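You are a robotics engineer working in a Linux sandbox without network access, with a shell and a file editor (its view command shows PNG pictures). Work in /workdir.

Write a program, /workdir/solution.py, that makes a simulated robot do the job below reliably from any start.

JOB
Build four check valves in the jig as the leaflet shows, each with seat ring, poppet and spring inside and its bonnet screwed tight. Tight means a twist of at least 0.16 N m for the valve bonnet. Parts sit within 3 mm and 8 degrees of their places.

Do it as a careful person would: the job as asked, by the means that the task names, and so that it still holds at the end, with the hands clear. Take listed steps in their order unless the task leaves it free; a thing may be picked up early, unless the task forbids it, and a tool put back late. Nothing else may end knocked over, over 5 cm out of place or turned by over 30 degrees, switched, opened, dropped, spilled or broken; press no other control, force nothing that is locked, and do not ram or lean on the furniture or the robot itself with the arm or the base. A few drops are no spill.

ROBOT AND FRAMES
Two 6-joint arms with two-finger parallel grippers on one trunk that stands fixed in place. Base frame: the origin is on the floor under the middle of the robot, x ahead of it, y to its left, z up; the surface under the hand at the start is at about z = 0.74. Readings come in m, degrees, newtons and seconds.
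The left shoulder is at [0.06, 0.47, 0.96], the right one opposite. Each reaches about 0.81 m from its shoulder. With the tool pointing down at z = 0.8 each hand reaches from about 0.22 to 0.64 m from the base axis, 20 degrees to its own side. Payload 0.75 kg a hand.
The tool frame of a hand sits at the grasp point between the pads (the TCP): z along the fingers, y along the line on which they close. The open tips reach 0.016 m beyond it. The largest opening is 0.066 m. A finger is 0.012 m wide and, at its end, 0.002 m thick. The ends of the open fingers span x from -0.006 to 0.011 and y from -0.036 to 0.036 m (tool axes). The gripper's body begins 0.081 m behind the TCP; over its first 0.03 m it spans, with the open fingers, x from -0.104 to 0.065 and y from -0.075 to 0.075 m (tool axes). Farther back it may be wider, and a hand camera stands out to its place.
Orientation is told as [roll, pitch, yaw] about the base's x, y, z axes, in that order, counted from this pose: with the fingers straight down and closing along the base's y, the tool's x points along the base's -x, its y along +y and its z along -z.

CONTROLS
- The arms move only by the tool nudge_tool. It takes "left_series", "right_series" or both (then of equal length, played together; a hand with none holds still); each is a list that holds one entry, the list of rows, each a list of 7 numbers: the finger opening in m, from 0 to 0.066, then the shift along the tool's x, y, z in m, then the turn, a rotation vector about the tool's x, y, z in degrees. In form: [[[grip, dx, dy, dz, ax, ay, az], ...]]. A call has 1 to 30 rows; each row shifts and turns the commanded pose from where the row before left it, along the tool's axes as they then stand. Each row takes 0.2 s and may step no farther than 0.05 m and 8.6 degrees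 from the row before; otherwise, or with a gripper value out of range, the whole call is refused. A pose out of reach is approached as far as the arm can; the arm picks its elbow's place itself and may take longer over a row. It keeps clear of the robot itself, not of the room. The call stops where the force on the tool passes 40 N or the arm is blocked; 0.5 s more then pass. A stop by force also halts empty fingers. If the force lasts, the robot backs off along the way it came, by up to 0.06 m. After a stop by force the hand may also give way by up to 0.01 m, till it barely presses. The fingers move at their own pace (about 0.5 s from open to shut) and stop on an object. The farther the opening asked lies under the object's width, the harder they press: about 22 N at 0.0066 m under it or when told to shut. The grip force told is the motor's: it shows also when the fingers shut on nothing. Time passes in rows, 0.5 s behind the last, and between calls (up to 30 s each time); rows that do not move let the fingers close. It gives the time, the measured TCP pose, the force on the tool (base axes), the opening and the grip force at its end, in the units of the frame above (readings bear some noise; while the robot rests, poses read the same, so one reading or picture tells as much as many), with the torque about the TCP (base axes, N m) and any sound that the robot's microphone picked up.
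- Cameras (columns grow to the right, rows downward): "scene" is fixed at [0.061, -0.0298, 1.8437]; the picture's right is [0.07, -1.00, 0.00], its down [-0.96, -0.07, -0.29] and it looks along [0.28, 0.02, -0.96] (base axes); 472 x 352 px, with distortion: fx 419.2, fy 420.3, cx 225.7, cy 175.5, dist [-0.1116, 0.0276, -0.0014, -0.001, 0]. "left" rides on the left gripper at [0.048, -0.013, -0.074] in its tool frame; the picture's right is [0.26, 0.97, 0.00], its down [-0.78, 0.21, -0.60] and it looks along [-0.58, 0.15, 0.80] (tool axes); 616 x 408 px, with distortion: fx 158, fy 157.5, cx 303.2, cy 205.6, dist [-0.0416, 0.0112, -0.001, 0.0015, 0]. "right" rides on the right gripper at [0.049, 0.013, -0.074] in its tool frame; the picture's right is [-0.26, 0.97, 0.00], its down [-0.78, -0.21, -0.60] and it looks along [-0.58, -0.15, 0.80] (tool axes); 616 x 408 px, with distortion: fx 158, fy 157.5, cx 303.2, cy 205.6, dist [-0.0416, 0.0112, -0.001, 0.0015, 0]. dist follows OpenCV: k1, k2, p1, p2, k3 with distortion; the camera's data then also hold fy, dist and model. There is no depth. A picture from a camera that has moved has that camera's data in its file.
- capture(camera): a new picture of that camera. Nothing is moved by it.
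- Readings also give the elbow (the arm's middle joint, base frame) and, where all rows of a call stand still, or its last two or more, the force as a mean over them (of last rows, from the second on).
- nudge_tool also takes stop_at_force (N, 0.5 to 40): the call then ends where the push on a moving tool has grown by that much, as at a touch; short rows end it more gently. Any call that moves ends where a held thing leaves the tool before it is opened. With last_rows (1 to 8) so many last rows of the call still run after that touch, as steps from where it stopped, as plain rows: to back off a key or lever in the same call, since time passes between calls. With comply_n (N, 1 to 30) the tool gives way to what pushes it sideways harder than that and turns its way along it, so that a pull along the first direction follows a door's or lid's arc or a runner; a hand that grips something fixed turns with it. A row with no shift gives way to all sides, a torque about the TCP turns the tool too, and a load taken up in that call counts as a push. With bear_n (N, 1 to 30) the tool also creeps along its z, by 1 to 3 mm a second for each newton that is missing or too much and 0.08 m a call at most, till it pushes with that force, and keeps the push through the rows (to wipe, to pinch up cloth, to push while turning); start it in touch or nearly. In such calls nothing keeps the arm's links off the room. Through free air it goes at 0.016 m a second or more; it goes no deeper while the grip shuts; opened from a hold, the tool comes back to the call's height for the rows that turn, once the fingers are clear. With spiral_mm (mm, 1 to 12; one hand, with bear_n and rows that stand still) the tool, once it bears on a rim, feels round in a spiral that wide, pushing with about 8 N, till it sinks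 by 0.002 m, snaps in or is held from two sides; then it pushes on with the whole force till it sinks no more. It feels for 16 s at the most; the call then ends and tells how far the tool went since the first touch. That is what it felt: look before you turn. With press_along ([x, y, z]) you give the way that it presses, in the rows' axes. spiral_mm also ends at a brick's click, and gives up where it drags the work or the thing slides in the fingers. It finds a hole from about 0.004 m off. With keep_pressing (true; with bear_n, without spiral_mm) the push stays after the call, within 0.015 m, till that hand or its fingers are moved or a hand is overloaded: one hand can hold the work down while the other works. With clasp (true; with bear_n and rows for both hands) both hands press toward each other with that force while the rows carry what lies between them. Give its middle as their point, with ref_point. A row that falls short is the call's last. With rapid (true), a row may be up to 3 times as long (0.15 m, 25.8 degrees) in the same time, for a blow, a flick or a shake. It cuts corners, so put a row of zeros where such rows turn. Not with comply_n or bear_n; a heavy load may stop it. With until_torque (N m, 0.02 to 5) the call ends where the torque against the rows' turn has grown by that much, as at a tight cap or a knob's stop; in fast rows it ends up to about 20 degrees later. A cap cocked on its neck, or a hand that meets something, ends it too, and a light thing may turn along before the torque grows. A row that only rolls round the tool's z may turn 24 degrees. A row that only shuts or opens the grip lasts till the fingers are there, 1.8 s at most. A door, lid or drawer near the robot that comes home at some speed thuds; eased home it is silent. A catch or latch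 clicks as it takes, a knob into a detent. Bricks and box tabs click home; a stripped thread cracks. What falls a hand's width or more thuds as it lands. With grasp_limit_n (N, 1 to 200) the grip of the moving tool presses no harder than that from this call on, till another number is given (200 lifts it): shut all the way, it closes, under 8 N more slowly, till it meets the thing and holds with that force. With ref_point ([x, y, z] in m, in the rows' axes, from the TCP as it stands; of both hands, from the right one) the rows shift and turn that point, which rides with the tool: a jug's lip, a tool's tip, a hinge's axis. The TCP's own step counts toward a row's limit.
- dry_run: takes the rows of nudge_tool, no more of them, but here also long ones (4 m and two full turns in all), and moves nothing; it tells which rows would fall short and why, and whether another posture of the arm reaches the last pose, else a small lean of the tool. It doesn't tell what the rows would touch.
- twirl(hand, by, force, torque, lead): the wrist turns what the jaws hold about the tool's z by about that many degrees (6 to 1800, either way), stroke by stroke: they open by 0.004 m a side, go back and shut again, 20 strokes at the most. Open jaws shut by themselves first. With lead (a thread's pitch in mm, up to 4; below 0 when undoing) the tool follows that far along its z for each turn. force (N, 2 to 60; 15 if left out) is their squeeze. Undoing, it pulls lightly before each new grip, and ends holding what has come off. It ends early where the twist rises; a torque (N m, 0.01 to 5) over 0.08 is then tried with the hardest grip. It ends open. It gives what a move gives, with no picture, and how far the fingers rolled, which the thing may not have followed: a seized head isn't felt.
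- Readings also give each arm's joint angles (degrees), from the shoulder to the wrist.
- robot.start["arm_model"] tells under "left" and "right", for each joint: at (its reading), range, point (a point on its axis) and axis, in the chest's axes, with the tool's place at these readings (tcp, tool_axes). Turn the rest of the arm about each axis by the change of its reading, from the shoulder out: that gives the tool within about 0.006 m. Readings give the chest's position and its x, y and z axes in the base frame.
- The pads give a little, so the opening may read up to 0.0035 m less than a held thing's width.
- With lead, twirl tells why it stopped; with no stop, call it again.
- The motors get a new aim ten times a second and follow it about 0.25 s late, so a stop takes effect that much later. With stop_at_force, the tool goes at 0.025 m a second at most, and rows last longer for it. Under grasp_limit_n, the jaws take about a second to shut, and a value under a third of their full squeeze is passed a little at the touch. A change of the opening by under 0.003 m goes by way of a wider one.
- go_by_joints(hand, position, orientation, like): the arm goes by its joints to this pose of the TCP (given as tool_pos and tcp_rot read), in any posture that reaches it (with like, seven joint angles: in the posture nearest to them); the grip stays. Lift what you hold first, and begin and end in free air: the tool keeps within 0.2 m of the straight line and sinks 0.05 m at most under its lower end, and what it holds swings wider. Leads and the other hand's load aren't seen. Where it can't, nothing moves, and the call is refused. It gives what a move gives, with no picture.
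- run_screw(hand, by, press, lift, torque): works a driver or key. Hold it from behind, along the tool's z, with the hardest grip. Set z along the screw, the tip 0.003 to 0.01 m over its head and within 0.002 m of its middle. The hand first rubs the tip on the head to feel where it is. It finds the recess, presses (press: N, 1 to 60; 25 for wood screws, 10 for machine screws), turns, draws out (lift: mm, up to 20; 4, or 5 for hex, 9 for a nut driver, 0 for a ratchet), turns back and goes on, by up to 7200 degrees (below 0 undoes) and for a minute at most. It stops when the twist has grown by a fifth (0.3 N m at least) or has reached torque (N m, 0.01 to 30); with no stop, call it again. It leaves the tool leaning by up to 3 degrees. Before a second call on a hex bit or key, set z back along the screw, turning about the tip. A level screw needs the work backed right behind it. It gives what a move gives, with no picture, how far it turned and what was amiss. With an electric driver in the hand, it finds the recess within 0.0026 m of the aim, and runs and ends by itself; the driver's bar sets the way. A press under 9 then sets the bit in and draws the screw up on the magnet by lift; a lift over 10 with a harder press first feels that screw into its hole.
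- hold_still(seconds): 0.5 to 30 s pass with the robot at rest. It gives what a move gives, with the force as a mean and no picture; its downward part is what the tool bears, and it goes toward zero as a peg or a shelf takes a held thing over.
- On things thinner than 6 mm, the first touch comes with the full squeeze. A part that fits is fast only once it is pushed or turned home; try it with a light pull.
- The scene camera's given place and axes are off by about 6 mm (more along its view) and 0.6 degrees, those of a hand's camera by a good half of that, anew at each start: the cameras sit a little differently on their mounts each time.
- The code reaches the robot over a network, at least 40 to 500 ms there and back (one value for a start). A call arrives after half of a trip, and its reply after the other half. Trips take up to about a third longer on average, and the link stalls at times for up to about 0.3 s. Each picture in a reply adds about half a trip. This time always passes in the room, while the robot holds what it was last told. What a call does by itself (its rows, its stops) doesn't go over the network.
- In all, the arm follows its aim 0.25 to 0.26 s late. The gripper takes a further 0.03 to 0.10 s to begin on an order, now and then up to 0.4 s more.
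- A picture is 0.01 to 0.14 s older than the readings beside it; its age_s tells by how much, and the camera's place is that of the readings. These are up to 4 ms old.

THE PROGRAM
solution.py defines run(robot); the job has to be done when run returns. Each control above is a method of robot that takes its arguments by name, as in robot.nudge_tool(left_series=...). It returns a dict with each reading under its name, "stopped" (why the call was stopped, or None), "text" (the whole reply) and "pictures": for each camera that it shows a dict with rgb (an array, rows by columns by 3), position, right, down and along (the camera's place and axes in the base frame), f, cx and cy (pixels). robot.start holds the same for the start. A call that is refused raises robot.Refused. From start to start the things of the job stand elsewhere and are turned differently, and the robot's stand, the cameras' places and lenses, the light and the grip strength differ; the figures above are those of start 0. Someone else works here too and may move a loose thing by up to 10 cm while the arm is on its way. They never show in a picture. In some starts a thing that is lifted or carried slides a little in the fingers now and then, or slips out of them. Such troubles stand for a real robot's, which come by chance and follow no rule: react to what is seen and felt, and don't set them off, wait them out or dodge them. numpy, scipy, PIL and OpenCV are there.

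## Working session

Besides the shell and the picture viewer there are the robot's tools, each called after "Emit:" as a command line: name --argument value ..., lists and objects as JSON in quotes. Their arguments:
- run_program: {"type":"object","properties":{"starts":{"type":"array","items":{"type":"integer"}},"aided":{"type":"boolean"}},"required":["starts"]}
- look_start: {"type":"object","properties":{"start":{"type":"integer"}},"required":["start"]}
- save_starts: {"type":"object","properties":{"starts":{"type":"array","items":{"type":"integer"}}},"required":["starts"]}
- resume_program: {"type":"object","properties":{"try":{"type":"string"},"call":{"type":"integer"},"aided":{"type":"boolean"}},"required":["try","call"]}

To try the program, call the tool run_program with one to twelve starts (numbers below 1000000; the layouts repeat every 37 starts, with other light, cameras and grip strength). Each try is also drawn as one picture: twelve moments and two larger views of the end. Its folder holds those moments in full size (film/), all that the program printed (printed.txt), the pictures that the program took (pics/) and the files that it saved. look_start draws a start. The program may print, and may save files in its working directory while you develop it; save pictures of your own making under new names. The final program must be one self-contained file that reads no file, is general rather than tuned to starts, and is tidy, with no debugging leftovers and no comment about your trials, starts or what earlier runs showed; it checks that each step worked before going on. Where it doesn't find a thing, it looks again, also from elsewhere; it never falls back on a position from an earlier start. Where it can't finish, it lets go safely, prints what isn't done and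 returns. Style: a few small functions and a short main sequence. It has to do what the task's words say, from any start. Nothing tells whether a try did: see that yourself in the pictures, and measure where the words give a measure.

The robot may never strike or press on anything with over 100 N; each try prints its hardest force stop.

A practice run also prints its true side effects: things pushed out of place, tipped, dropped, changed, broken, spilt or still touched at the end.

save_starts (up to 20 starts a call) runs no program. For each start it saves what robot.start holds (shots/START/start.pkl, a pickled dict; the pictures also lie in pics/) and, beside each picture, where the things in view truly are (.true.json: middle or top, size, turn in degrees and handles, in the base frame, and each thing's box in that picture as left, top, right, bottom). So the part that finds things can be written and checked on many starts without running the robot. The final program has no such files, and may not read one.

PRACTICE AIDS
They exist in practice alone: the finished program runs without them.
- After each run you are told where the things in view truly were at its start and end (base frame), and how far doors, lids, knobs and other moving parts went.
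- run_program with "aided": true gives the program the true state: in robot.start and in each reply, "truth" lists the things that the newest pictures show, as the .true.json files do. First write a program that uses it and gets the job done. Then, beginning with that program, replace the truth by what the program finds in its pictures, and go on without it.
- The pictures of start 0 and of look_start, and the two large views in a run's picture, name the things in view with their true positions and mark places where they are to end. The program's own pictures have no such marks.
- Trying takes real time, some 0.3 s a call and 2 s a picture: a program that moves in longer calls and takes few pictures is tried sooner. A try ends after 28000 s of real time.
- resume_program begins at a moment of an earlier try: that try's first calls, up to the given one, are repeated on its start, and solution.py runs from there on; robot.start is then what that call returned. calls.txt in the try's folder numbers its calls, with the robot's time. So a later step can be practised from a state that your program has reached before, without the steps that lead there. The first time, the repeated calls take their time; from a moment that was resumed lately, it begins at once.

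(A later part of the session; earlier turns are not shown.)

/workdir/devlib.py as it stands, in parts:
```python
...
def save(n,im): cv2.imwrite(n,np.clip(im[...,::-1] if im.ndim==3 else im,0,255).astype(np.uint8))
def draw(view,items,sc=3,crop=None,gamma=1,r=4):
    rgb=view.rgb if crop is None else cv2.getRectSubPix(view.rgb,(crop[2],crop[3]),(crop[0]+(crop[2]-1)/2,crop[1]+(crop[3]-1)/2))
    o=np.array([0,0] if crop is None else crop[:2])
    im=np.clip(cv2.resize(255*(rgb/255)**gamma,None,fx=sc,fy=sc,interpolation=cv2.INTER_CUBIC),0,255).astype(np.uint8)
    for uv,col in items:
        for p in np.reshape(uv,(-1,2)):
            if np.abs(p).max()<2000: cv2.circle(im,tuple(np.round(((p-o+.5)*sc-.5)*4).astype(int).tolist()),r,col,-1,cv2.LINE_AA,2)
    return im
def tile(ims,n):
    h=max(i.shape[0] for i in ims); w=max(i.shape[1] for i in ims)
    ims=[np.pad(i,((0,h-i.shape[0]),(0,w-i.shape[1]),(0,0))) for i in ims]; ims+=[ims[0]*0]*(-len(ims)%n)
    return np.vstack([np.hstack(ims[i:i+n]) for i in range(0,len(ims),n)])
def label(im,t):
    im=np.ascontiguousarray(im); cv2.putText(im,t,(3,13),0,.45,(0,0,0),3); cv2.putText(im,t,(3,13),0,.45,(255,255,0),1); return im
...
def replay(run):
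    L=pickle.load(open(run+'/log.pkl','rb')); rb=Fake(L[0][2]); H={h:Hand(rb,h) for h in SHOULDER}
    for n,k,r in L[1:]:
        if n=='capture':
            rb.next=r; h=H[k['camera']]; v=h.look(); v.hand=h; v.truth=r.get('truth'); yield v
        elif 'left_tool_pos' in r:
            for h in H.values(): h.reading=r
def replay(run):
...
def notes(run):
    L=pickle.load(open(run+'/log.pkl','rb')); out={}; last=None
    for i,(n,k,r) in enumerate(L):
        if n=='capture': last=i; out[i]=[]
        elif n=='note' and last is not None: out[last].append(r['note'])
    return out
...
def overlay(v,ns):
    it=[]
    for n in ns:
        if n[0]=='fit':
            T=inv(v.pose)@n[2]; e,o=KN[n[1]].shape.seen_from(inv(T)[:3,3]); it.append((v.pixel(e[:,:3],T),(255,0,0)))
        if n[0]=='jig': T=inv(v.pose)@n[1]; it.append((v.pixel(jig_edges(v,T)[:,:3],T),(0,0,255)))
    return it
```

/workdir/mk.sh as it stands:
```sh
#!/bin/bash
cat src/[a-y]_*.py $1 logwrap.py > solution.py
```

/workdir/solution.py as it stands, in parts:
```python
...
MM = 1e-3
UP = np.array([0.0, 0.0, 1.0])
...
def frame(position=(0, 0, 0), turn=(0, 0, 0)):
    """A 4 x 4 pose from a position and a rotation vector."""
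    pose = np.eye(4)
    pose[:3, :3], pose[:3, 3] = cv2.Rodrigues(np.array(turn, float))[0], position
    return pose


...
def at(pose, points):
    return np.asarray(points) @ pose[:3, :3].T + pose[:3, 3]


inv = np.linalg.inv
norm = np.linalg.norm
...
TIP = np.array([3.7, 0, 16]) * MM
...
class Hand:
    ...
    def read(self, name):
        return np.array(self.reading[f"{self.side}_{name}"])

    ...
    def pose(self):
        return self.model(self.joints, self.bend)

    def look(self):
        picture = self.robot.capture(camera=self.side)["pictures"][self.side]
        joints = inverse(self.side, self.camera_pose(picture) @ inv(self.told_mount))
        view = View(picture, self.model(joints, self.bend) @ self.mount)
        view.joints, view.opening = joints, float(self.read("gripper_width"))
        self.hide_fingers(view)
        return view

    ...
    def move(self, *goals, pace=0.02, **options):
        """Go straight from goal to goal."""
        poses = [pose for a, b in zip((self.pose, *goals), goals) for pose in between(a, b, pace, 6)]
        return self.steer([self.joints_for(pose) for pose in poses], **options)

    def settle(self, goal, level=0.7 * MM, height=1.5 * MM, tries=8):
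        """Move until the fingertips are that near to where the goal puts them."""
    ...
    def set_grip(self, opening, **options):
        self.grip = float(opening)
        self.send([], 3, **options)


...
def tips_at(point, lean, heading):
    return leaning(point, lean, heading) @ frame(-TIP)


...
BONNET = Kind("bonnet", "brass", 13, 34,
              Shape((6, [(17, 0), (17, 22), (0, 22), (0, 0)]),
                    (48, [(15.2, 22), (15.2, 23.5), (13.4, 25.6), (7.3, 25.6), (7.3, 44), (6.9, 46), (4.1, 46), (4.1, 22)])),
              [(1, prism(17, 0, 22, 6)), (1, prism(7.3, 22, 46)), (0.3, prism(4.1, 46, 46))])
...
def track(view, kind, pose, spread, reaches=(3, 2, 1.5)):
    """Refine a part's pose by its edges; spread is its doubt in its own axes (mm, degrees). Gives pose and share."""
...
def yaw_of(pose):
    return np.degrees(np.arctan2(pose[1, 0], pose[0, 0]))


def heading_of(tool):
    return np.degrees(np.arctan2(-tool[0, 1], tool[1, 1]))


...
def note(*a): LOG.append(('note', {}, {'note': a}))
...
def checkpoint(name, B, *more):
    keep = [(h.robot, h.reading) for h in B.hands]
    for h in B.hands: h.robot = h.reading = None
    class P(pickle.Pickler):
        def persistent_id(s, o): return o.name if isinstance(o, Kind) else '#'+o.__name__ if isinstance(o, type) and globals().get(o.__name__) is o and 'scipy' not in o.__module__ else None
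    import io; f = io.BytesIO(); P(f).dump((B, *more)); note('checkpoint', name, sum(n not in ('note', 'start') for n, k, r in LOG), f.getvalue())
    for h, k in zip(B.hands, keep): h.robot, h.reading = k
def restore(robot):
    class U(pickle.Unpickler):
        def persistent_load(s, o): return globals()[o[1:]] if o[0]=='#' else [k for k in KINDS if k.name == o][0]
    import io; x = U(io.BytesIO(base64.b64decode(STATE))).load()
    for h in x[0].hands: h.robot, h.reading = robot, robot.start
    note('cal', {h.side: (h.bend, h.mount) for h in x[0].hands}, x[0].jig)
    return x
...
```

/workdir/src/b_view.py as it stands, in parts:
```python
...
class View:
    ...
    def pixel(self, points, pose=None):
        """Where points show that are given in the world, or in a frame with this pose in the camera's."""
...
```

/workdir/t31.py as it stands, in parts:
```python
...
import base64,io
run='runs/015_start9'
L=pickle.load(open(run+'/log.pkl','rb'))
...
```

```bash
cd /workdir && cat runs/016_start9/printed.txt | cut -c1-170 | head -62; ls runs/016_start9/pics | tail
```

```text
z 0.03267459804832351 9.667658610622349 39.86156900880114
    True at [-2.6  3.7 12.4] hd 25.2 F [-10.4 -12.1   4.1] M [ 0.35 -0.14  0.1 ] Mz 0.059 w 65.9
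    True at [-2.9  4.5 14.7] hd 10.3 F [-11.2 -12.7   3.1] M [ 0.28 -0.12  0.13] Mz 0.034 w 65.9
0 [('body', [0.525, -0.056], [0.752, 0.792], -151.0, 0)]
  g at [-0.5  0.3 15. ] hd 70.1 F [ 6.4  5.  -2.1] M [ 0.1  -0.23 -0.19] Mz 0.051 w 38.6
    True at [-0.4  0.1 14.8] hd 55.1 F [12.9  8.9  0.4] M [-0.21  0.31  0.18] Mz -0.072 w 38.6
    True at [-0.1  0.4 15.2] hd 40.0 F [9.1 8.  0.1] M [-0.12  0.2   0.  ] Mz 0.021 w 38.6
    True at [-0.2  0.6 14.8] hd 25.0 F [-12.4 -13.3   7.1] M [ 0.22 -0.16  0.13] Mz -0.031 w 38.6
    True at [-0.   1.3 14.4] hd 10.0 F [-13.3 -14.9   6.1] M [ 0.35 -0.08  0.21] Mz 0.018 w 38.6
1 [('body', [0.524, -0.056], [0.752, 0.792], -153.0, 0)]
  g at [-1.   1.  15.6] hd 69.7 F [ 9.3  6.4 -2.3] M [ 0.07 -0.01  0.  ] Mz 0.009 w 38.6
    True at [-0.7  0.4 15.7] hd 55.1 F [13.7  8.9 -1.1] M [-0.16  0.39  0.16] Mz -0.003 w 38.6
    True at [-0.6  0.8 15.6] hd 39.9 F [13.9 10.8  0.3] M [-0.3   0.34 -0.03] Mz 0.018 w 38.6
    True at [-0.5  1.2 15.4] hd 24.8 F [-13.7 -14.7   7.6] M [ 0.23 -0.14  0.14] Mz -0.028 w 38.6
    True at [-0.6  1.5 15.3] hd 10.0 F [-14.2 -15.6   8.5] M [ 0.19 -0.05  0.18] Mz -0.044 w 38.6
2 [('body', [0.524, -0.056], [0.752, 0.792], -154.0, 0)]
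  g at [-0.1  0.3 16.1] hd 69.7 F [-1.7  0.2 -1.3] M [ 0.22 -0.3  -0.24] Mz 0.079 w 38.6
    True at [-0.1 -0.1 15.8] hd 55.2 F [14.4  9.3 -0.9] M [-0.16  0.34  0.18] Mz -0.039 w 38.6
    True at [-0.1  0.2 15.9] hd 39.6 F [11.6 11.4 -0.7] M [-0.24  0.13  0.07] Mz -0.116 w 38.6
    True at [-0.3  0.5 15.5] hd 25.0 F [-12.1 -12.5   7.2] M [ 0.21 -0.06  0.13] Mz -0.011 w 38.6
    True at [-0.5  0.8 15.3] hd 9.8 F [-13.3 -15.    5.6] M [ 0.21 -0.02  0.17] Mz -0.023 w 38.6
3 [('body', [0.524, -0.056], [0.752, 0.792], -154.0, 0)]
  g at [ 1.9 -0.5 16.4] hd 70.0 F [10.8  8.  -1.9] M [-0.14  0.22  0.17] Mz -0.049 w 38.6
    True at [ 0.7 -0.8 16.2] hd 55.1 F [16.5 10.8 -2.4] M [-0.11  0.29  0.16] Mz -0.029 w 38.6
    True at [ 0.4 -0.6 16.4] hd 39.9 F [12.   8.4 -3.2] M [ 0.24 -0.16 -0.01] Mz 0.056 w 38.6
    True at [-0.2 -0.5 16.2] hd 24.9 F [ -8.3 -10.2   3. ] M [ 0.32 -0.18  0.17] Mz -0.017 w 38.6
    True at [-0.4 -0.2 16. ] hd 9.8 F [ -9.5 -13.    4.4] M [ 0.29 -0.13  0.19] Mz -0.003 w 38.6
4 [('body', [0.524, -0.056], [0.752, 0.792], -153.0, 0)]
  g at [-1.2  0.2 16.2] hd 70.3 F [-7.  -3.1 -0.2] M [ 0.08 -0.25 -0.15] Mz 0.005 w 38.6
    True at [-0.9  0.2 15.4] hd 55.1 F [16.1 10.9 -2.3] M [-0.09  0.32  0.12] Mz 0.021 w 38.6
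    True at [-0.7  0.5 15.5] hd 40.0 F [12.3 10.4 -1.9] M [-0.15  0.23 -0.02] Mz 0.036 w 38.6
    True at [-0.6  1.  15.4] hd 25.1 F [-12.2 -13.5   5.6] M [ 0.22 -0.06  0.2 ] Mz -0.064 w 38.6
    True at [-0.8  1.5 15.3] hd 10.0 F [-11.3 -14.1   4.2] M [ 0.22 -0.06  0.21] Mz -0.054 w 38.6
5 [('body', [0.524, -0.056], [0.752, 0.792], -154.0, 0)]
  g at [-0.1  0.4 15.6] hd 70.0 F [ 8.6  5.7 -2.7] M [ 0.13 -0.25 -0.16] Mz 0.021 w 38.6
    True at [-0.2  0.5 15.4] hd 55.0 F [13.7  9.8 -3.9] M [0.03 0.12 0.1 ] Mz -0.016 w 38.6
    True at [-0.2  0.6 15.4] hd 39.9 F [14.9 12.8 -1.4] M [-0.2   0.29 -0.01] Mz 0.027 w 38.6
    True at [-0.4  1.1 15.6] hd 25.0 F [-10.7 -11.6   4.5] M [ 0.33 -0.14  0.14] Mz 0.024 w 38.6
    True at [-0.3  1.1 15.1] hd 9.8 F [-11.5 -14.5   4.4] M [ 0.22 -0.1   0.29] Mz -0.124 w 38.6
6 [('body', [0.524, -0.056], [0.752, 0.792], -154.0, 0)]
  g at [ 0.7  0.1 16.7] hd 70.5 F [ 4.4  3.4 -1.9] M [-0.08 -0.05  0.02] Mz -0.059 w 38.3
    True at [ 0.2  0.2 16.3] hd 55.0 F [12.8 10.2 -2.5] M [-0.03  0.26  0.1 ] Mz 0.031 w 38.3
    True at [ 0.1  0.1 16.3] hd 40.2 F [13.9 12.5 -1.6] M [-0.16  0.24  0.02] Mz 0.002 w 38.3
    True at [-0.1  0.5 16.4] hd 24.9 F [ -9.1 -10.4   4.7] M [ 0.35 -0.13  0.16] Mz 0.022 w 38.3
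    True at [-0.4  0.7 16.1] hd 9.9 F [-10.6 -11.9   3.5] M [ 0.3  -0.06  0.22] Mz -0.018 w 38.3
7 [('body', [0.524, -0.056], [0.752, 0.792], -154.0, 0)]
  g at [ 0.  -0.3 16. ] hd 70.6 F [-1.9 -1.9 -0.9] M [-0.09  0.   -0.03] Mz 0.007 w 38.3
    True at [-0.4  0.1 15.9] hd 54.9 F [11.   7.6 -3.9] M [-0.05  0.18  0.11] Mz -0.022 w 38.3
    True at [-0.8  0.5 15.9] hd 39.8 F [10.   7.6 -3.9] M [-0.07  0.15  0.04] Mz -0.008 w 38.3
    True at [-0.6  0.6 15.7] hd 24.9 F [-11.5 -13.1   6.5] M [ 0.2  -0.07  0.11] Mz -0.003 w 38.3
    True at [-0.6  0.9 15.7] hd 10.1 F [-12.2 -13.8   4.9] M [ 0.21 -0.09  0.15] Mz -0.013 w 38.3
8 [('body', [0.524, -0.056], [0.752, 0.792], -154.0, 0)]
  g at [-0.5  0.5 17.1] hd 70.1 F [ 3.3  2.9 -1.5] M [ 0.01 -0.3  -0.1 ] Mz -0.077 w 38.3
    True at [-0.6 -0.  16.9] hd 54.9 F [12.1  8.8  0.5] M [-0.14  0.38  0.17] Mz -0.008 w 38.3
    True at [-0.4  0.3 16.9] hd 39.9 F [12.6 10.3  0.3] M [-0.37  0.31 -0.08] Mz 0.016 w 38.3
    True at [-0.4  0.1 16.7] hd 25.0 F [-13.6 -14.4   8.5] M [ 0.21 -0.14  0.15] Mz -0.048 w 38.3
    True at [-0.3  0.2 16.6] hd 9.9 F [ -9.  -10.2   7.3] M [-0.11 -0.04  0.1 ] Mz -0.148 w 38.3
9 [('body', [0.524, -0.056], [0.752, 0.792], -153.0, 0)]
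  g at [-0.2  0.4 15.4] hd 70.1 F [7.6 7.6 0.1] M [-0.05 -0.28 -0.07] Mz -0.104 w 38.1
    True at [-0.3  0.5 15.5] hd 54.8 F [12.5  9.3 -5.9] M [ 0.08 -0.14 -0.04] Mz -0.006 w 38.1
    True at [-0.4  0.9 15.8] hd 40.2 F [16.6 13.2 -4.8] M [-0.13  0.27  0.01] Mz 0.035 w 38.1
    True at [-0.4  1.2 15.9] hd 24.8 F [-10.1 -11.4   4.8] M [ 0.33 -0.08  0.14] Mz 0.037 w 38.1
396_right.json
396_right.png
406_right.json
406_right.png
415_right.json
415_right.png
425_right.json
425_right.png
435_right.json
435_right.png
```

View /workdir/runs/016_start9/film.png

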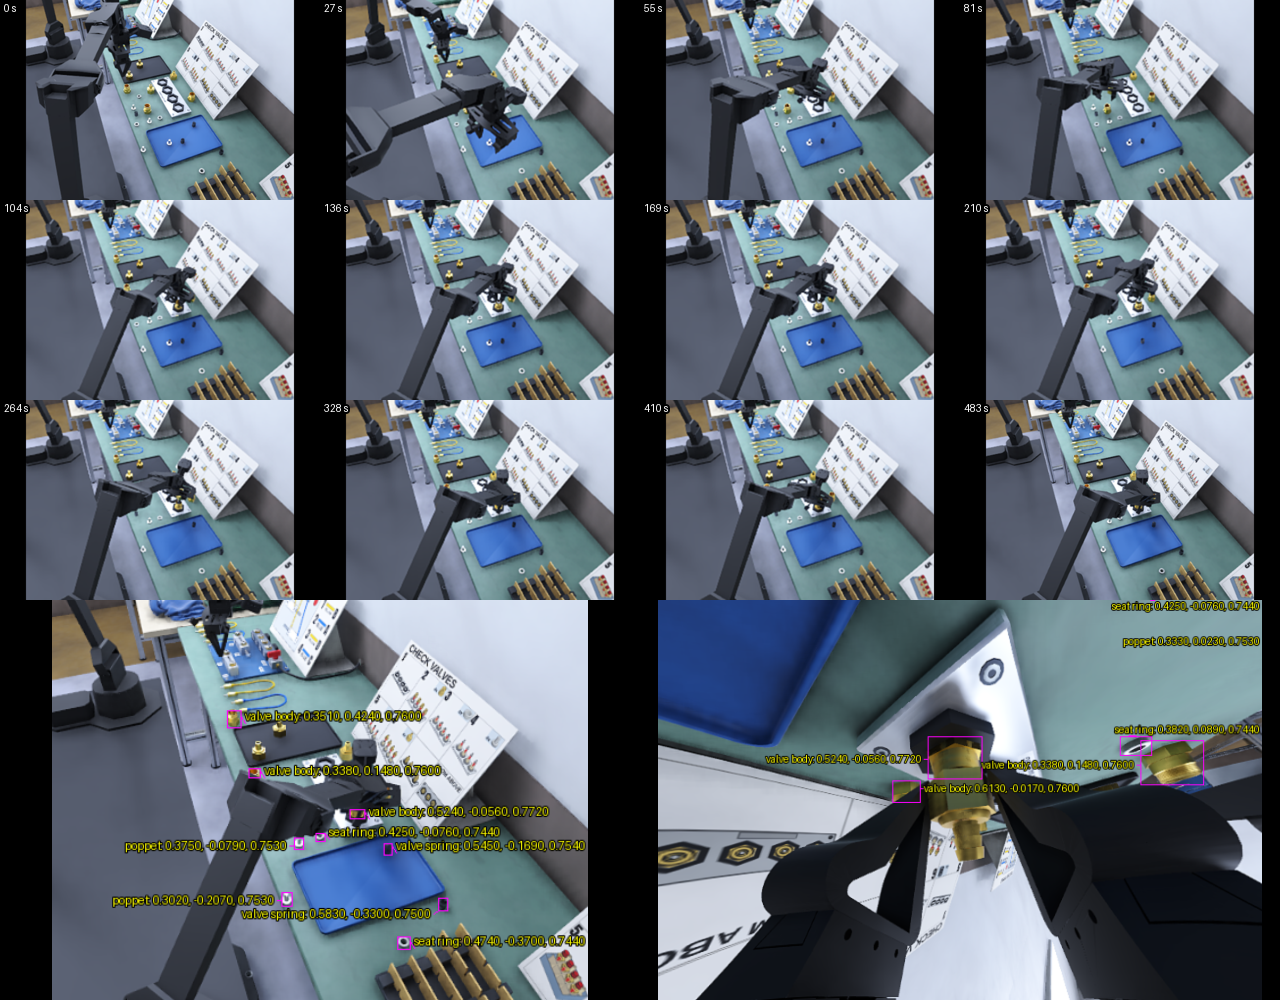

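```bash
cd /workdir && cat > e8.py <<'E'
def mm(p): return (np.asarray(p)*1e3).round(1)
def tb(robot,p):
    T=[t for t in robot.truth or [] if norm(np.array(t['centre'][:2])-p[:2])<.02 and t['name'] in('valve bonnet','valve body')]
    return len(robot.truth),[(t['name'][6:],t['centre'][:2],t['foot_top_z'],t['yaw'],t['tilt']) for t in T]
def state(h,body):
    w=at(inv(body)@h.pose,TIP); M=h.read('moment')
    return 'at %s hd %.1f F %s M %s Mz %.3f w %.1f'%(mm(w),heading_of(h.pose),h.read('force'),M,M@h.pose[:3,2],h.read('gripper_width')*1e3)
def run(robot):
    B,h,bonnet,body=restore(robot); lean=35; h.grip=0; h.sag=np.radians([0,-1.3,-.4,0,0,0])
    z=at(inv(body),bonnet[:3,3])[2]; print('z',z,yaw_of(bonnet),heading_of(h.pose))
    def goal(hd,z): return tips_at(body[:3,3]+(z+BONNET.grip_height)*UP,lean,hd)
    h.set_grip(.052); h.move(goal(40,z+.01)); h.settle(goal(40,z),1*MM,1*MM,6)
    hd=70
    for s in range(16):
        h.move(goal(40,z),goal(hd,z),rests=1); h.settle(goal(hd,z),1*MM,1*MM,3); v=h.look()
        bonnet,sh=track(v,BONNET,bonnet,[1,1,1,1,1,5]); note('fit','bonnet',bonnet); rel=inv(body)@bonnet
        print(s,'bonnet',mm(rel[:3,3]),round(yaw_of(bonnet),1),np.degrees(rel[:2,2]).round(1),round(sh,2),tb(robot,body[:3,3]))
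        h.set_grip(0); print('  g',state(h,body))
        for hd2 in np.arange(hd-20,5,-20):
            ok=h.move(goal(hd2+10,z),goal(hd2,z),learn=.3,rests=4); print('   ',ok,state(h,body))
        h.set_grip(.052); z=rel[2,3]-.0003
E
./mk.sh e8.py; cat st015.txt >> solution.py
```

```text
(no output)
```

Emit:
resume_program --try "015_start9" --call 262 --aided true

```text
start 9: the program ran to its end; ended at 510 s after 144 calls; force stops 0; side effects: none; picture: runs/017_start9/film.png
truly, at the start (base frame, m): valve body middle [0.351, 0.424, 0.76], turned -104.0 degrees; valve body middle [0.387, -0.016, 0.76], turned -120.0 degrees; valve body middle [0.338, 0.148, 0.76], turned -106.0 degrees; valve body middle [0.613, -0.017, 0.76], turned 2.0 degrees; seat ring middle [0.382, 0.089, 0.744], turned 91.0 degrees; seat ring middle [0.317, -0.075, 0.744], turned -55.0 degrees; seat ring middle [0.474, -0.37, 0.744], turned 44.0 degrees; seat ring middle [0.425, -0.076, 0.744], turned 151.0 degrees; poppet middle [0.333, 0.023, 0.753], turned 178.0 degrees; poppet middle [0.302, -0.207, 0.753], turned -58.0 degrees; poppet middle [0.41, -0.216, 0.757], turned -118.0 degrees; poppet middle [0.375, -0.079, 0.753], turned -177.0 degrees; valve spring middle [0.583, -0.33, 0.75], turned 156.0 degrees; valve spring middle [0.333, -0.021, 0.75], turned -34.0 degrees; valve spring middle [0.545, -0.169, 0.754], turned 96.0 degrees; valve spring middle [0.462, -0.229, 0.754], turned 88.0 degrees
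truly, at the end (base frame, m): valve body middle [0.351, 0.424, 0.76], turned -104.0 degrees; valve body middle [0.524, -0.056, 0.772], turned -153.0 degrees; valve body middle [0.338, 0.148, 0.76], turned -106.0 degrees; valve body middle [0.613, -0.017, 0.76], turned 2.0 degrees; seat ring middle [0.382, 0.089, 0.744], turned 91.0 degrees; seat ring middle [0.474, -0.37, 0.744], turned 44.0 degrees; seat ring middle [0.425, -0.076, 0.744], turned 151.0 degrees; poppet middle [0.333, 0.023, 0.753], turned 178.0 degrees; poppet middle [0.302, -0.207, 0.753], turned -58.0 degrees; poppet middle [0.375, -0.079, 0.753], turned -177.0 degrees; valve spring middle [0.583, -0.33, 0.75], turned 156.0 degrees; valve spring middle [0.333, -0.021, 0.75], turned -34.0 degrees; valve spring middle [0.545, -0.169, 0.754], turned 96.0 degrees; valve bonnet middle [0.378, 0.242, 0.767], turned -138.0 degrees; valve bonnet middle [0.524, -0.056, 0.803], turned -118.0 degrees; valve bonnet middle [0.461, 0.32, 0.767], turned 166.0 degrees
-6.4 -3.7 -1.2] M [ 0.17 -0.27 -0.16] Mz 0.019 w 38.6
    True at [-0.2  0.2 43.1] hd 50.3 F [15.7 10.4 -7.1] M [-0.13  0.33  0.06] Mz 0.048 w 38.6
    True at [ 0.   0.2 43.3] hd 29.9 F [-12.4 -13.4   4.6] M [ 0.25 -0.12  0.12] Mz -0.007 w 38.6
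    True at [-0.3  0.5 42.8] hd 10.2 F [-13.9 -15.    3.3] M [ 0.09 -0.16  0.3 ] Mz -0.211 w 38.6
12 bonnet [-0.2  0.8 29.7] 5.9 [-0.3  0.2] 0.66 (16, [('body', [0.524, -0.056], [0.752, 0.792], -154.0, 0), ('bonnet', [0.524, -0.056], [0.781, 0.827], 125.0, 0)])
  g at [ 0.6  0.1 43.3] hd 70.5 F [10.1  6.7 -0.2] M [-0.18  0.17  0.16] Mz -0.074 w 38.6
    True at [ 0.1 -0.5 43.7] hd 50.2 F [13.6  7.6 -3.9] M [-0.26  0.45  0.12] Mz 0.005 w 38.6
    True at [ 0.4 -0.5 43.6] hd 30.0 F [-7.8 -8.   6. ] M [-0.12  0.16 -0.03] Mz 0.010 w 38.6
    True at [-0.2 -0.2 43.2] hd 10.1 F [-7.8 -9.3  5.3] M [ 0.11 -0.03  0.15] Mz -0.063 w 38.6
13 bonnet [-0.1  0.7 29.3] 5.5 [-0.3  0.2] 0.67 (16, [('body', [0.524, -0.056], [0.752, 0.792], -153.0, 0), ('bonnet', [0.524, -0.056], [0.781, 0.827], 64.0, 0)])
  g at [ 1.6 -0.6 44. ] hd 70.0 F [ 0.6  0.1 -0.2] M [ 0.05 -0.03 -0.01] Mz 0.002 w 38.6
    True at [ 1.1 -0.7 44. ] hd 49.9 F [13.9 10.5 -4.9] M [-0.11  0.31  0.07] Mz 0.038 w 38.6
    True at [ 0.7 -0.9 43.8] hd 29.7 F [ -8.7 -10.2   3.9] M [ 0.14 -0.01  0.04] Mz 0.034 w 38.6
    True at [ 0.2 -0.6 43.4] hd 10.0 F [-2.1 -3.2  3.5] M [-0.02  0.13 -0.01] Mz 0.010 w 38.6
14 bonnet [-0.   0.8 29.1] 5.0 [-0.3  0.1] 0.68 (16, [('body', [0.524, -0.056], [0.752, 0.792], -154.0, 0), ('bonnet', [0.524, -0.056], [0.781, 0.827], 4.0, 0)])
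  g at [ 1.2 -0.2 42.3] hd 70.2 F [-5.8 -3.5  3.3] M [-0.14 -0.01  0.06] Mz -0.082 w 38.6
    True at [ 0.3 -0.1 42.1] hd 50.1 F [14.8 10.4 -7.3] M [-0.29  0.3   0.15] Mz -0.098 w 38.6
    True at [ 0.1  0.6 42.5] hd 29.9 F [-11.4 -12.1   3.9] M [ 0.25 -0.1   0.11] Mz 0.005 w 38.3
    True at [-0.   1.1 42.2] hd 10.2 F [-11.3 -14.    3.5] M [0.32 0.   0.21] Mz 0.007 w 38.3
15 bonnet [-0.   0.6 28.7] 4.2 [-0.1  0.2] 0.65 (16, [('body', [0.524, -0.056], [0.752, 0.792], -153.0, 0), ('bonnet', [0.524, -0.056], [0.781, 0.827], -57.0, 0)])
  g at [ 0.2  0.2 41.5] hd 70.2 F [-14.2 -11.    5. ] M [-0.06 -0.1  -0.1 ] Mz 0.017 w 38.3
    True at [ 0.4 -0.3 41.8] hd 50.3 F [12.8  9.1 -8.1] M [-0.13  0.29  0.06] Mz 0.030 w 38.3
    True at [-0.1 -0.7 41.9] hd 30.1 F [ -9.8 -12.9   2.5] M [ 0.24 -0.21  0.11] Mz -0.032 w 38.3
    True at [-0.2 -0.4 41.4] hd 9.9 F [-11.1 -15.2   3.2] M [ 0.33 -0.13  0.15] Mz 0.050 w 38.3
```

```bash
cd /workdir && grep -E "bonnet|^z|!" runs/017_start9/printed.txt | cut -c1-200; grep -E "^  g" runs/017_start9/printed.txt | head -5; grep -E "^  " runs/017_start9/printed.txt | grep -o "Mz.*" | awk '{printf "%s ",$2}'
```

```text
z 0.03267459804832351 9.667658610622349 39.8599312876842
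0 bonnet [-0.3 -0.1 32.8] 9.8 [ 0.3 -0.4] 0.71 (16, [('body', [0.525, -0.056], [0.752, 0.792], -150.0, 0), ('bonnet', [0.525, -0.056], [0.784, 0.83], 129.0, 0)])
1 bonnet [ 0.1  0.3 33.1] 9.7 [0.4 0. ] 0.58 (16, [('body', [0.524, -0.056], [0.752, 0.792], -153.0, 0), ('bonnet', [0.524, -0.056], [0.784, 0.83], 69.0, 0)])
2 bonnet [-0.2  0.9 32.9] 9.5 [0.1 0.1] 0.48 (16, [('body', [0.524, -0.056], [0.752, 0.792], -153.0, 0), ('bonnet', [0.524, -0.056], [0.784, 0.83], 9.0, 0)])
3 bonnet [-0.8  1.  32.4] 9.8 [-0.2  0.2] 0.55 (16, [('body', [0.524, -0.056], [0.752, 0.792], -154.0, 0), ('bonnet', [0.524, -0.056], [0.784, 0.83], -51.0, 0)])
4 bonnet [-0.3  0.8 32.2] 10.2 [-0.1  0.2] 0.62 (16, [('body', [0.524, -0.056], [0.752, 0.792], -154.0, 0), ('bonnet', [0.524, -0.056], [0.783, 0.83], -111.0, 0)])
5 bonnet [-0.6  1.  31.7] 9.6 [-0.4  0.4] 0.6 (16, [('body', [0.524, -0.056], [0.752, 0.792], -154.0, 0), ('bonnet', [0.524, -0.056], [0.783, 0.829], -172.0, 0)])
6 bonnet [-0.8  0.8 31.5] 8.2 [-0.5  0.4] 0.59 (16, [('body', [0.524, -0.056], [0.752, 0.792], -154.0, 0), ('bonnet', [0.524, -0.056], [0.783, 0.829], 127.0, 0)])
7 bonnet [-0.3  1.  31.4] 7.7 [-0.4  0.3] 0.65 (16, [('body', [0.524, -0.056], [0.752, 0.792], -154.0, 0), ('bonnet', [0.524, -0.056], [0.783, 0.829], 66.0, 0)])
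8 bonnet [-0.2  1.1 31. ] 7.2 [-0.3  0.4] 0.63 (16, [('body', [0.524, -0.056], [0.752, 0.792], -154.0, 0), ('bonnet', [0.524, -0.056], [0.782, 0.828], 6.0, 0)])
9 bonnet [-0.2  0.9 30.8] 6.9 [-0.4  0.4] 0.68 (16, [('body', [0.524, -0.056], [0.752, 0.792], -154.0, 0), ('bonnet', [0.524, -0.056], [0.782, 0.828], -54.0, 0)])
10 bonnet [-0.2  0.9 30.3] 6.1 [-0.4  0.3] 0.7 (16, [('body', [0.524, -0.056], [0.752, 0.792], -154.0, 0), ('bonnet', [0.524, -0.056], [0.782, 0.828], -115.0, 0)])
11 bonnet [-0.5  0.8 30. ] 5.6 [-0.5  0.3] 0.63 (16, [('body', [0.524, -0.056], [0.752, 0.792], -154.0, 0), ('bonnet', [0.524, -0.056], [0.782, 0.828], -176.0, 0)])
12 bonnet [-0.2  0.8 29.7] 5.9 [-0.3  0.2] 0.66 (16, [('body', [0.524, -0.056], [0.752, 0.792], -154.0, 0), ('bonnet', [0.524, -0.056], [0.781, 0.827], 125.0, 0)])
13 bonnet [-0.1  0.7 29.3] 5.5 [-0.3  0.2] 0.67 (16, [('body', [0.524, -0.056], [0.752, 0.792], -153.0, 0), ('bonnet', [0.524, -0.056], [0.781, 0.827], 64.0, 0)])
14 bonnet [-0.   0.8 29.1] 5.0 [-0.3  0.1] 0.68 (16, [('body', [0.524, -0.056], [0.752, 0.792], -154.0, 0), ('bonnet', [0.524, -0.056], [0.781, 0.827], 4.0, 0)])
15 bonnet [-0.   0.6 28.7] 4.2 [-0.1  0.2] 0.65 (16, [('body', [0.524, -0.056], [0.752, 0.792], -153.0, 0), ('bonnet', [0.524, -0.056], [0.781, 0.827], -57.0, 0)])
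  g at [ 0.2 -0.2 46.7] hd 70.2 F [7.8 5.2 0. ] M [-0.19  0.36  0.21] Mz -0.014 w 38.6
  g at [ 0.1 -0.2 46.6] hd 69.9 F [14.5 10.5 -0.6] M [-0.17  0.34  0.25] Mz -0.054 w 38.6
  g at [ 0.9 -0.3 47.5] hd 69.9 F [16.4 10.6 -1.2] M [-0.14  0.26  0.25] Mz -0.090 w 38.6
  g at [ 0.9  0.3 45.6] hd 69.7 F [ 8.6  5.3 -2.7] M [ 0.08  0.07 -0.08] Mz 0.119 w 38.9
  g at [ 1.  -0.2 46.3] hd 70.1 F [-1.1 -0.9 -0.4] M [ 0.09 -0.08 -0.09] Mz 0.048 w 38.6
-0.014 0.016 -0.029 -0.131 -0.054 -0.060 -0.073 -0.077 -0.090 0.020 0.016 -0.042 0.119 0.044 0.080 0.010 0.048 0.019 -0.004 -0.075 -0.033 -0.012 0.017 -0.100 0.010 0.029 0.006 -0.033 0.034 0.011 0.032 0.001 -0.016 -0.025 0.061 -0.045 0.011 -0.082 -0.058 0.004 0.041 0.030 0.001 -0.097 0.019 0.048 -0.007 -0.211 -0.074 0.005 0.010 -0.063 0.002 0.038 0.034 0.010 -0.082 -0.098 0.005 0.007 0.017 0.030 -0.032 0.050 
```

```bash
cd /workdir && cat > e8.py <<'E'
def mm(p): return (np.asarray(p)*1e3).round(1)
def tb(robot,p):
    T=[t for t in robot.truth or [] if norm(np.array(t['centre'][:2])-p[:2])<.02 and t['name'] in('valve bonnet','valve body')]
    return [(t['name'][6:],t['foot_top_z'][0],t['yaw'],t['tilt']) for t in T]
def state(h,body):
    w=at(inv(body)@h.pose,TIP); M=h.read('moment')
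    return 'at %s hd %.1f F %s M %s Mz %.3f w %.1f'%(mm(w),heading_of(h.pose),h.read('force'),M,M@h.pose[:3,2],h.read('gripper_width')*1e3)
def run(robot):
    B,h,bonnet,body=restore(robot); lean=35; h.grip=0; h.sag=np.radians([0,-1.3,-.4,0,0,0])
    z=at(inv(body),bonnet[:3,3])[2]; print('z',z,yaw_of(bonnet),heading_of(h.pose))
    def goal(hd,z): return tips_at(body[:3,3]+(z+BONNET.grip_height)*UP,lean,hd)
    h.set_grip(.052); h.move(goal(40,z+.01)); h.settle(goal(40,z),1*MM,1*MM,6)
    h.set_grip(0); h.move(goal(25,z),goal(10,z)); h.set_grip(.052); bonnet=bonnet@frame(turn=UP*np.radians(-30))
    for s in range(30):
        hd=70+(yaw_of(bonnet)-70)%60-30
        h.move(goal(40,z),goal(hd,z),rests=1); h.settle(goal(hd,z),1*MM,1*MM,3)
        if s%4==0 or s>17:
            v=h.look(); bonnet,sh=track(v,BONNET,bonnet,[1,1,1,1,1,5]); note('fit','bonnet',bonnet); rel=inv(body)@bonnet; z=rel[2,3]
            print(s,'bonnet',mm(rel[:3,3]),round(yaw_of(bonnet),1),np.degrees(rel[:2,2]).round(1),round(sh,2),tb(robot,body[:3,3]))
        checkpoint('s%d'%s,B,h,bonnet,body,z)
        h.set_grip(0); print('  g',state(h,body))
        for hd2 in ([10] if s<18 else np.arange(60,5,-10)):
            ok=h.move(*[goal(a,z) for a in np.linspace(heading_of(h.pose),hd2,2 if s>17 else 9)[1:]],learn=.3,rests=4); print('   ',ok,state(h,body))
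            if abs(h.read('moment')@h.pose[:3,2])>.45: checkpoint('tight',B,h,bonnet,body,z); h.look(); print(tb(robot,body[:3,3])); return
        h.set_grip(.052); z-=.00026
E
./mk.sh e8.py; cat st015.txt >> solution.py
```

```text
(no output)
```

Emit:
resume_program --try "015_start9" --call 262 --aided true

```text
start 9: the program ran to its end; ended at 507 s after 116 calls; force stops 0; side effects: cv bonnet is still touched; picture: runs/018_start9/film.png
truly, at the start (base frame, m): valve body middle [0.351, 0.424, 0.76], turned -104.0 degrees; valve body middle [0.387, -0.016, 0.76], turned -120.0 degrees; valve body middle [0.338, 0.148, 0.76], turned -106.0 degrees; valve body middle [0.613, -0.017, 0.76], turned 2.0 degrees; seat ring middle [0.382, 0.089, 0.744], turned 91.0 degrees; seat ring middle [0.317, -0.075, 0.744], turned -55.0 degrees; seat ring middle [0.474, -0.37, 0.744], turned 44.0 degrees; seat ring middle [0.425, -0.076, 0.744], turned 151.0 degrees; poppet middle [0.333, 0.023, 0.753], turned 178.0 degrees; poppet middle [0.302, -0.207, 0.753], turned -58.0 degrees; poppet middle [0.41, -0.216, 0.757], turned -118.0 degrees; poppet middle [0.375, -0.079, 0.753], turned -177.0 degrees; valve spring middle [0.583, -0.33, 0.75], turned 156.0 degrees; valve spring middle [0.333, -0.021, 0.75], turned -34.0 degrees; valve spring middle [0.545, -0.169, 0.754], turned 96.0 degrees; valve spring middle [0.462, -0.229, 0.754], turned 88.0 degrees
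truly, at the end (base frame, m): valve body middle [0.351, 0.424, 0.76], turned -104.0 degrees; valve body middle [0.524, -0.056, 0.772], turned -154.0 degrees; valve body middle [0.338, 0.148, 0.76], turned -106.0 degrees; valve body middle [0.613, -0.017, 0.76], turned 2.0 degrees; seat ring middle [0.382, 0.089, 0.744], turned 91.0 degrees; seat ring middle [0.474, -0.37, 0.744], turned 44.0 degrees; seat ring middle [0.425, -0.076, 0.744], turned 151.0 degrees; poppet middle [0.333, 0.023, 0.753], turned 178.0 degrees; poppet middle [0.302, -0.207, 0.753], turned -58.0 degrees; poppet middle [0.375, -0.079, 0.753], turned -177.0 degrees; valve spring middle [0.583, -0.33, 0.75], turned 156.0 degrees; valve spring middle [0.333, -0.021, 0.75], turned -34.0 degrees; valve spring middle [0.545, -0.169, 0.754], turned 96.0 degrees; valve bonnet middle [0.378, 0.242, 0.767], turned -138.0 degrees; valve bonnet middle [0.525, -0.055, 0.803], turned 125.0 degrees; valve bonnet middle [0.461, 0.32, 0.767], turned 166.0 degrees
 [-0.1  1.  44.6] hd 10.5 F [-11.5 -13.6   3.7] M [ 0.25 -0.04  0.17] Mz -0.003 w 33.8
  g at [ 1.8 -0.4 45.2] hd 71.0 F [-9.4 -6.2  5.3] M [0.1  0.   0.02] Mz 0.003 w 34.0
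    True at [ 0.1  0.1 45.3] hd 9.9 F [-11.5 -13.5   4.2] M [0.28 0.   0.17] Mz 0.019 w 33.8
8 bonnet [-0.6  1.  31.7] -21.1 [ 0.4 -0.6] 0.51 [('body', 0.752, -153.0, 0), ('bonnet', 0.782, -22.0, 0)]
  g at [ 1.2  0.  44.9] hd 70.9 F [2.2 2.3 0.7] M [ 0.12 -0.33 -0.21] Mz 0.015 w 34.0
    True at [-0.2  0.7 44.9] hd 10.4 F [ -9.8 -12.7   6. ] M [0.22 0.01 0.18] Mz -0.022 w 33.8
  g at [ 0.9 -0.1 44.1] hd 68.7 F [3.4 2.2 0.1] M [-0.08  0.06  0.03] Mz -0.009 w 33.8
    True at [-0.4  0.5 44.2] hd 10.0 F [-10.1 -12.2   1.9] M [ 0.4  -0.18  0.2 ] Mz 0.043 w 33.8
  g at [ 0.1  0.1 44. ] hd 69.3 F [-5.6 -2.8  5.4] M [-0.09  0.17  0.14] Mz -0.042 w 33.8
    True at [-0.   0.9 43.6] hd 10.3 F [-13.  -15.8   3.3] M [0.19 0.03 0.2 ] Mz -0.055 w 33.8
  g at [-0.5  0.9 44. ] hd 69.1 F [ 3.   3.  -2.8] M [ 0.19 -0.33 -0.19] Mz 0.020 w 33.8
    True at [-0.2  1.  43.7] hd 10.1 F [-11.8 -14.8   4.3] M [0.18 0.05 0.17] Mz -0.033 w 33.8
12 bonnet [-0.6  1.2 31.1] -18.8 [ 0.4 -0.5] 0.49 [('body', 0.752, -154.0, 0), ('bonnet', 0.781, 101.0, 0)]
  g at [ 0.2  0.2 44. ] hd 69.2 F [-15.9  -9.1   4.3] M [-0.05 -0.31 -0.17] Mz -0.037 w 34.0
    True at [ 0.2  1.4 44. ] hd 10.1 F [-10.7 -12.4   4. ] M [0.33 0.11 0.17] Mz 0.058 w 33.8
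  g at [ 0.3  0.2 44.2] hd 71.2 F [14.4  9.9  0.7] M [-0.07  0.25  0.25] Mz -0.081 w 33.5
    True at [-0.   0.7 43.8] hd 10.2 F [-12.5 -15.    4.3] M [ 0.18 -0.11  0.26] Mz -0.121 w 33.5
  g at [-0.1  0.7 43.7] hd 71.2 F [-11.3  -6.8   2.5] M [ 0.32 -0.33 -0.21] Mz 0.053 w 33.5
    True at [ 0.1  1.1 43.4] hd 9.9 F [-12.6 -15.    2.2] M [ 0.35 -0.04  0.18] Mz 0.044 w 33.5
  g at [ 0.   0.5 42.6] hd 71.2 F [-8.9 -7.4  4.7] M [ 0.03 -0.05 -0.08] Mz 0.044 w 34.0
    True at [ 0.3  0.7 41.9] hd 9.7 F [-15.  -16.8   4. ] M [ 0.22 -0.02  0.23] Mz -0.066 w 33.8
16 bonnet [-0.6  1.2 31.4] -20.9 [ 0.5 -0.4] 0.46 [('body', 0.752, -154.0, 0), ('bonnet', 0.78, -143.0, 0)]
  g at [ 1.5 -0.1 46.3] hd 71.3 F [ 6.9  4.4 -1.4] M [ 0.    0.17 -0.04] Mz 0.125 w 33.2
    True at [ 0.2 -0.1 45.9] hd 10.0 F [-11.2 -12.9   3.1] M [ 0.29 -0.11  0.22] Mz -0.026 w 33.2
  g at [-0.4 -0.1 44. ] hd 69.2 F [ 5.3  2.2 -0.6] M [-0.07  0.35  0.15] Mz 0.050 w 33.5
    True at [-0.   4.3 43.5] hd 12.0 F [-22.1 -23.1   8.9] M [0.25 0.05 0.98] Mz -0.661 w 37.8
[('body', 0.752, -154.0, 1), ('bonnet', 0.78, 125.0, 1)]
```

```bash
cd /workdir && sed -n 1,32p runs/015_start7/printed.txt | cut -c1-200; python - <<'E'
from devlib import *
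ims=[]
run='runs/015_start7'; N=notes(run); k=0
for v in replay(run):
    if any(n[0]=='jig' for n in N[v.i]) or (v.tag and v.tag[0]=='after'):
        u=v.pixel(TIP,inv(v.hand.mount)); c=(int(u[0])-45,int(u[1])-75,90,100)
        ims.append(label(draw(v,overlay(v,N[v.i]) if k%2 else [],4.5,c,r=3),str(v.i))); k+=1
        if k>=6: break
save('v/a.png',tile(ims,3))
E
```

```text
jig [ 0.4822 -0.0011  0.749   0.      0.      1.5894] 14
plan body 1 5.3871036240149515 left 25 0 -60
 pick body left 25 0 like 0.97 [517.9 304.7 742. ] [-2.  1.  0.]
   [517.4 304.5 742.9] 34.7 0.78
   [517.3 304.6 742.9] 34.9 0.79
   [517.3 304.8 743.2] 35.1 0.71 False [ 1.  -0.9  2.3]
   [517.4 304.7 742.9] 35.3 0.69 True [-0.1  0.2 -0.3]
   grip 0.0291 33.1
   held [-0.4  0.2 -1.2] change [-0.4  0.5 -0.1] [-0.1 -0.1  0.1] 0.74
   held [-0.2  0.1 -1.3] change [-0.3 -0.1  0. ] [-0.2  0.2 -0.4] 0.77
   jig [-0.9  1.2  0.9] [ 0.5  0.  -0.1] 0.86 
   at [ 0.9  2.  23.4]
   held [-0.2  0.1 -1.5] change [-0.   0.1  0.1] [ 0.  -0.2  0.4] 0.73
   jig [0.2 0.2 0. ] [ 0.1 -0.  -0. ] 0.81 
   peck 5 [0.2 0.4 8.4] 1.8 -> [-0.1  0.3  0.1] -> [-0.2  0.4 -0.1] -> [-0.3  0.3 -0.2] -> [-0.2  0.4 -0.2]
   peck 2 [-0.3 -0.2  8.4] 3.4 -> [-1.  -0.3  0.4] -> [-1.5 -0.8  0.4] -> [-1.5 -0.8  0.3] -> [-1.6 -1.   0.4]
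   peck 5 [ 0.  -0.1  8.4] 2.9 -> [0.5 0.4 0.1] -> [ 0.3  0.3 -0.1] -> [ 0.2  0.3 -0.1] -> [ 0.6  0.6 -0.2]
   held [-0.1  0.1 -1.7] change [0.3 0.  0.1] [-0.2 -1.1  0.8] 0.75
   jig [-0.2 -0.1  0.2] [-0.  -0.1  0.1] 0.84 
   peck 2 [-0.1 -0.   8.4] 3.3 -> [-1.  -0.2  0.6] -> [-1.  -0.3  0.6] -> [-1.6 -0.7  0.6] -> [-1.5 -0.9  0.5]
   peck 2 [-0.2 -0.1  8.4] 3.7 -> [-0.8 -0.6  0.5] -> [-0.4  0.1  0.5] -> [-0.7 -0.   0.5] -> [-0.7 -0.   0.4]
   peck 6 [0.3 0.2 8.4] 1.9 -> [ 0.4  0.6 -0.4] -> [ 0.5  0.6 -0.7] -> [ 0.6  0.7 -0.8] -> [ 0.6  0.7 -0.8]
   held [-0.1  0.1 -1.7] change [ 0.2 -0.   0.1] [-0.1 -0.5  0.3] 0.75
   jig [ 0.2  0.1 -0.3] [ 0.1  0.  -0. ] 0.84 
   peck 3 [-0.2 -0.1  8.4] 4.6 -> [-0.7  0.2  0.6] -> [-0.8  0.   0.6] -> [-0.8  0.   0.6] -> [-0.9 -0.1  0.5]
   peck 6 [-0.3  0.2  8.4] 3.0 -> [-0.6 -0.2  0.7] -> [-0.7 -0.3  0.6] -> [-0.8 -0.3  0.6] -> [-0.9 -0.5  0.6]
    [-1.5 -1.6  9.3]    [-1.6 -1.8  9.1]    [-1.3 -0.7  9.1]
   held [-0.1  0.1 -1.8] change [0.1 0.  0. ] [-0.1 -0.3  0.2] 0.73
   jig [-0.5  0.1  0.1] [-0.1  0.2 -0. ] 0.76 
   at [-1.6 -1.3  9. ]
   truth ('valve body', [0.472, -0.039, 0.777], [0.751, 0.803], 23, 29.0)
plan seat ring 1 4.281715245426683 right 10 60 45
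```

View /workdir/v/a.png

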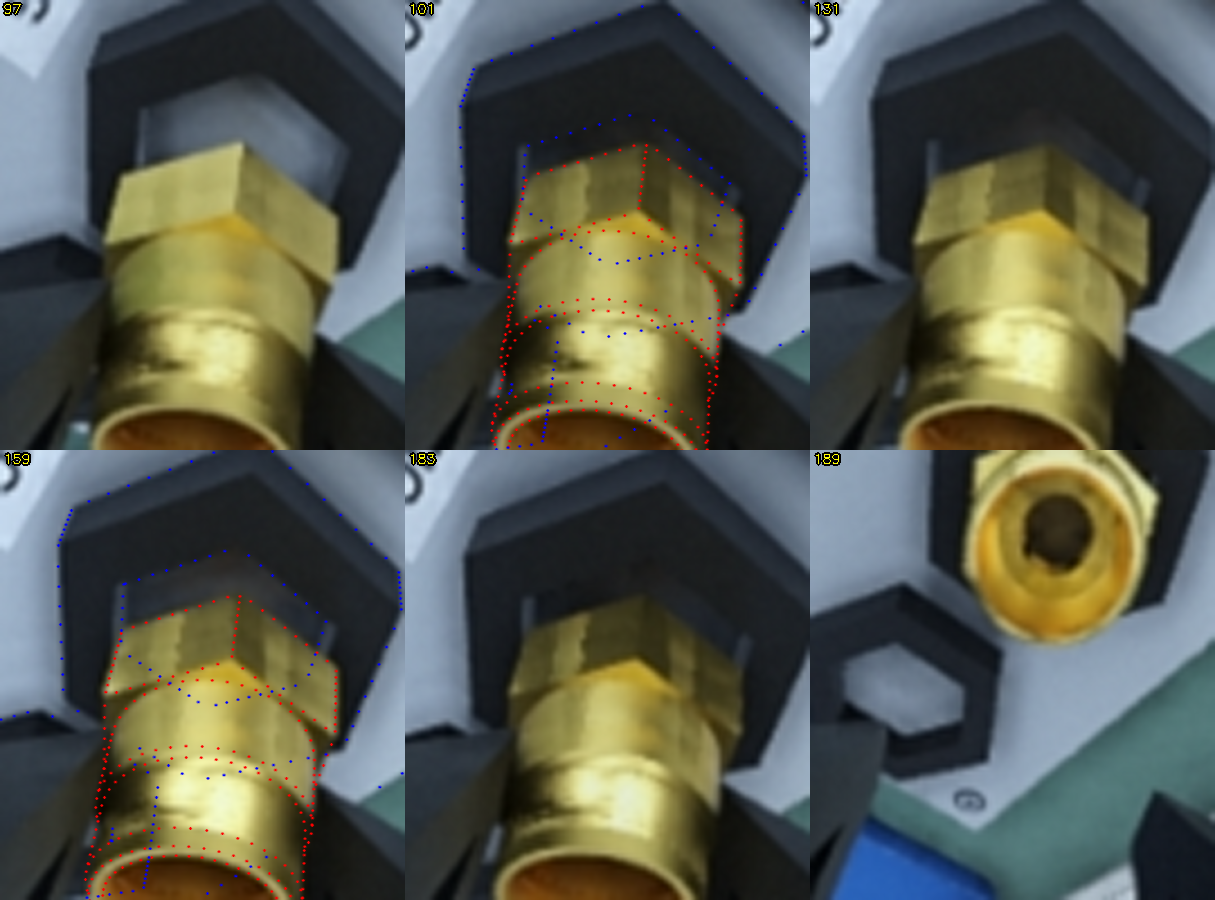

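```bash
cd /workdir && python - <<'E'
from devlib import *
ims=[]
run='runs/015_start9'; N=notes(run); k=0
for v in replay(run):
    if any(n[0]=='jig' for n in N[v.i]) and any(n[0]=='fit' and n[1]=='seat ring' for n in N[v.i]):
        u=v.pixel(TIP,inv(v.hand.mount)); c=(int(u[0])-36,int(u[1])-50,72,76)
        k+=1
        if k in (2,4,5): ims+=[label(draw(v,[],5.5,c,r=3),str(v.i)),draw(v,overlay(v,[n for n in N[v.i] if n[0]=='fit']),5.5,c,r=4)]
save('v/a.png',tile(ims[0::2]+ims[1::2],3))
E
```

```text
(no output)
```

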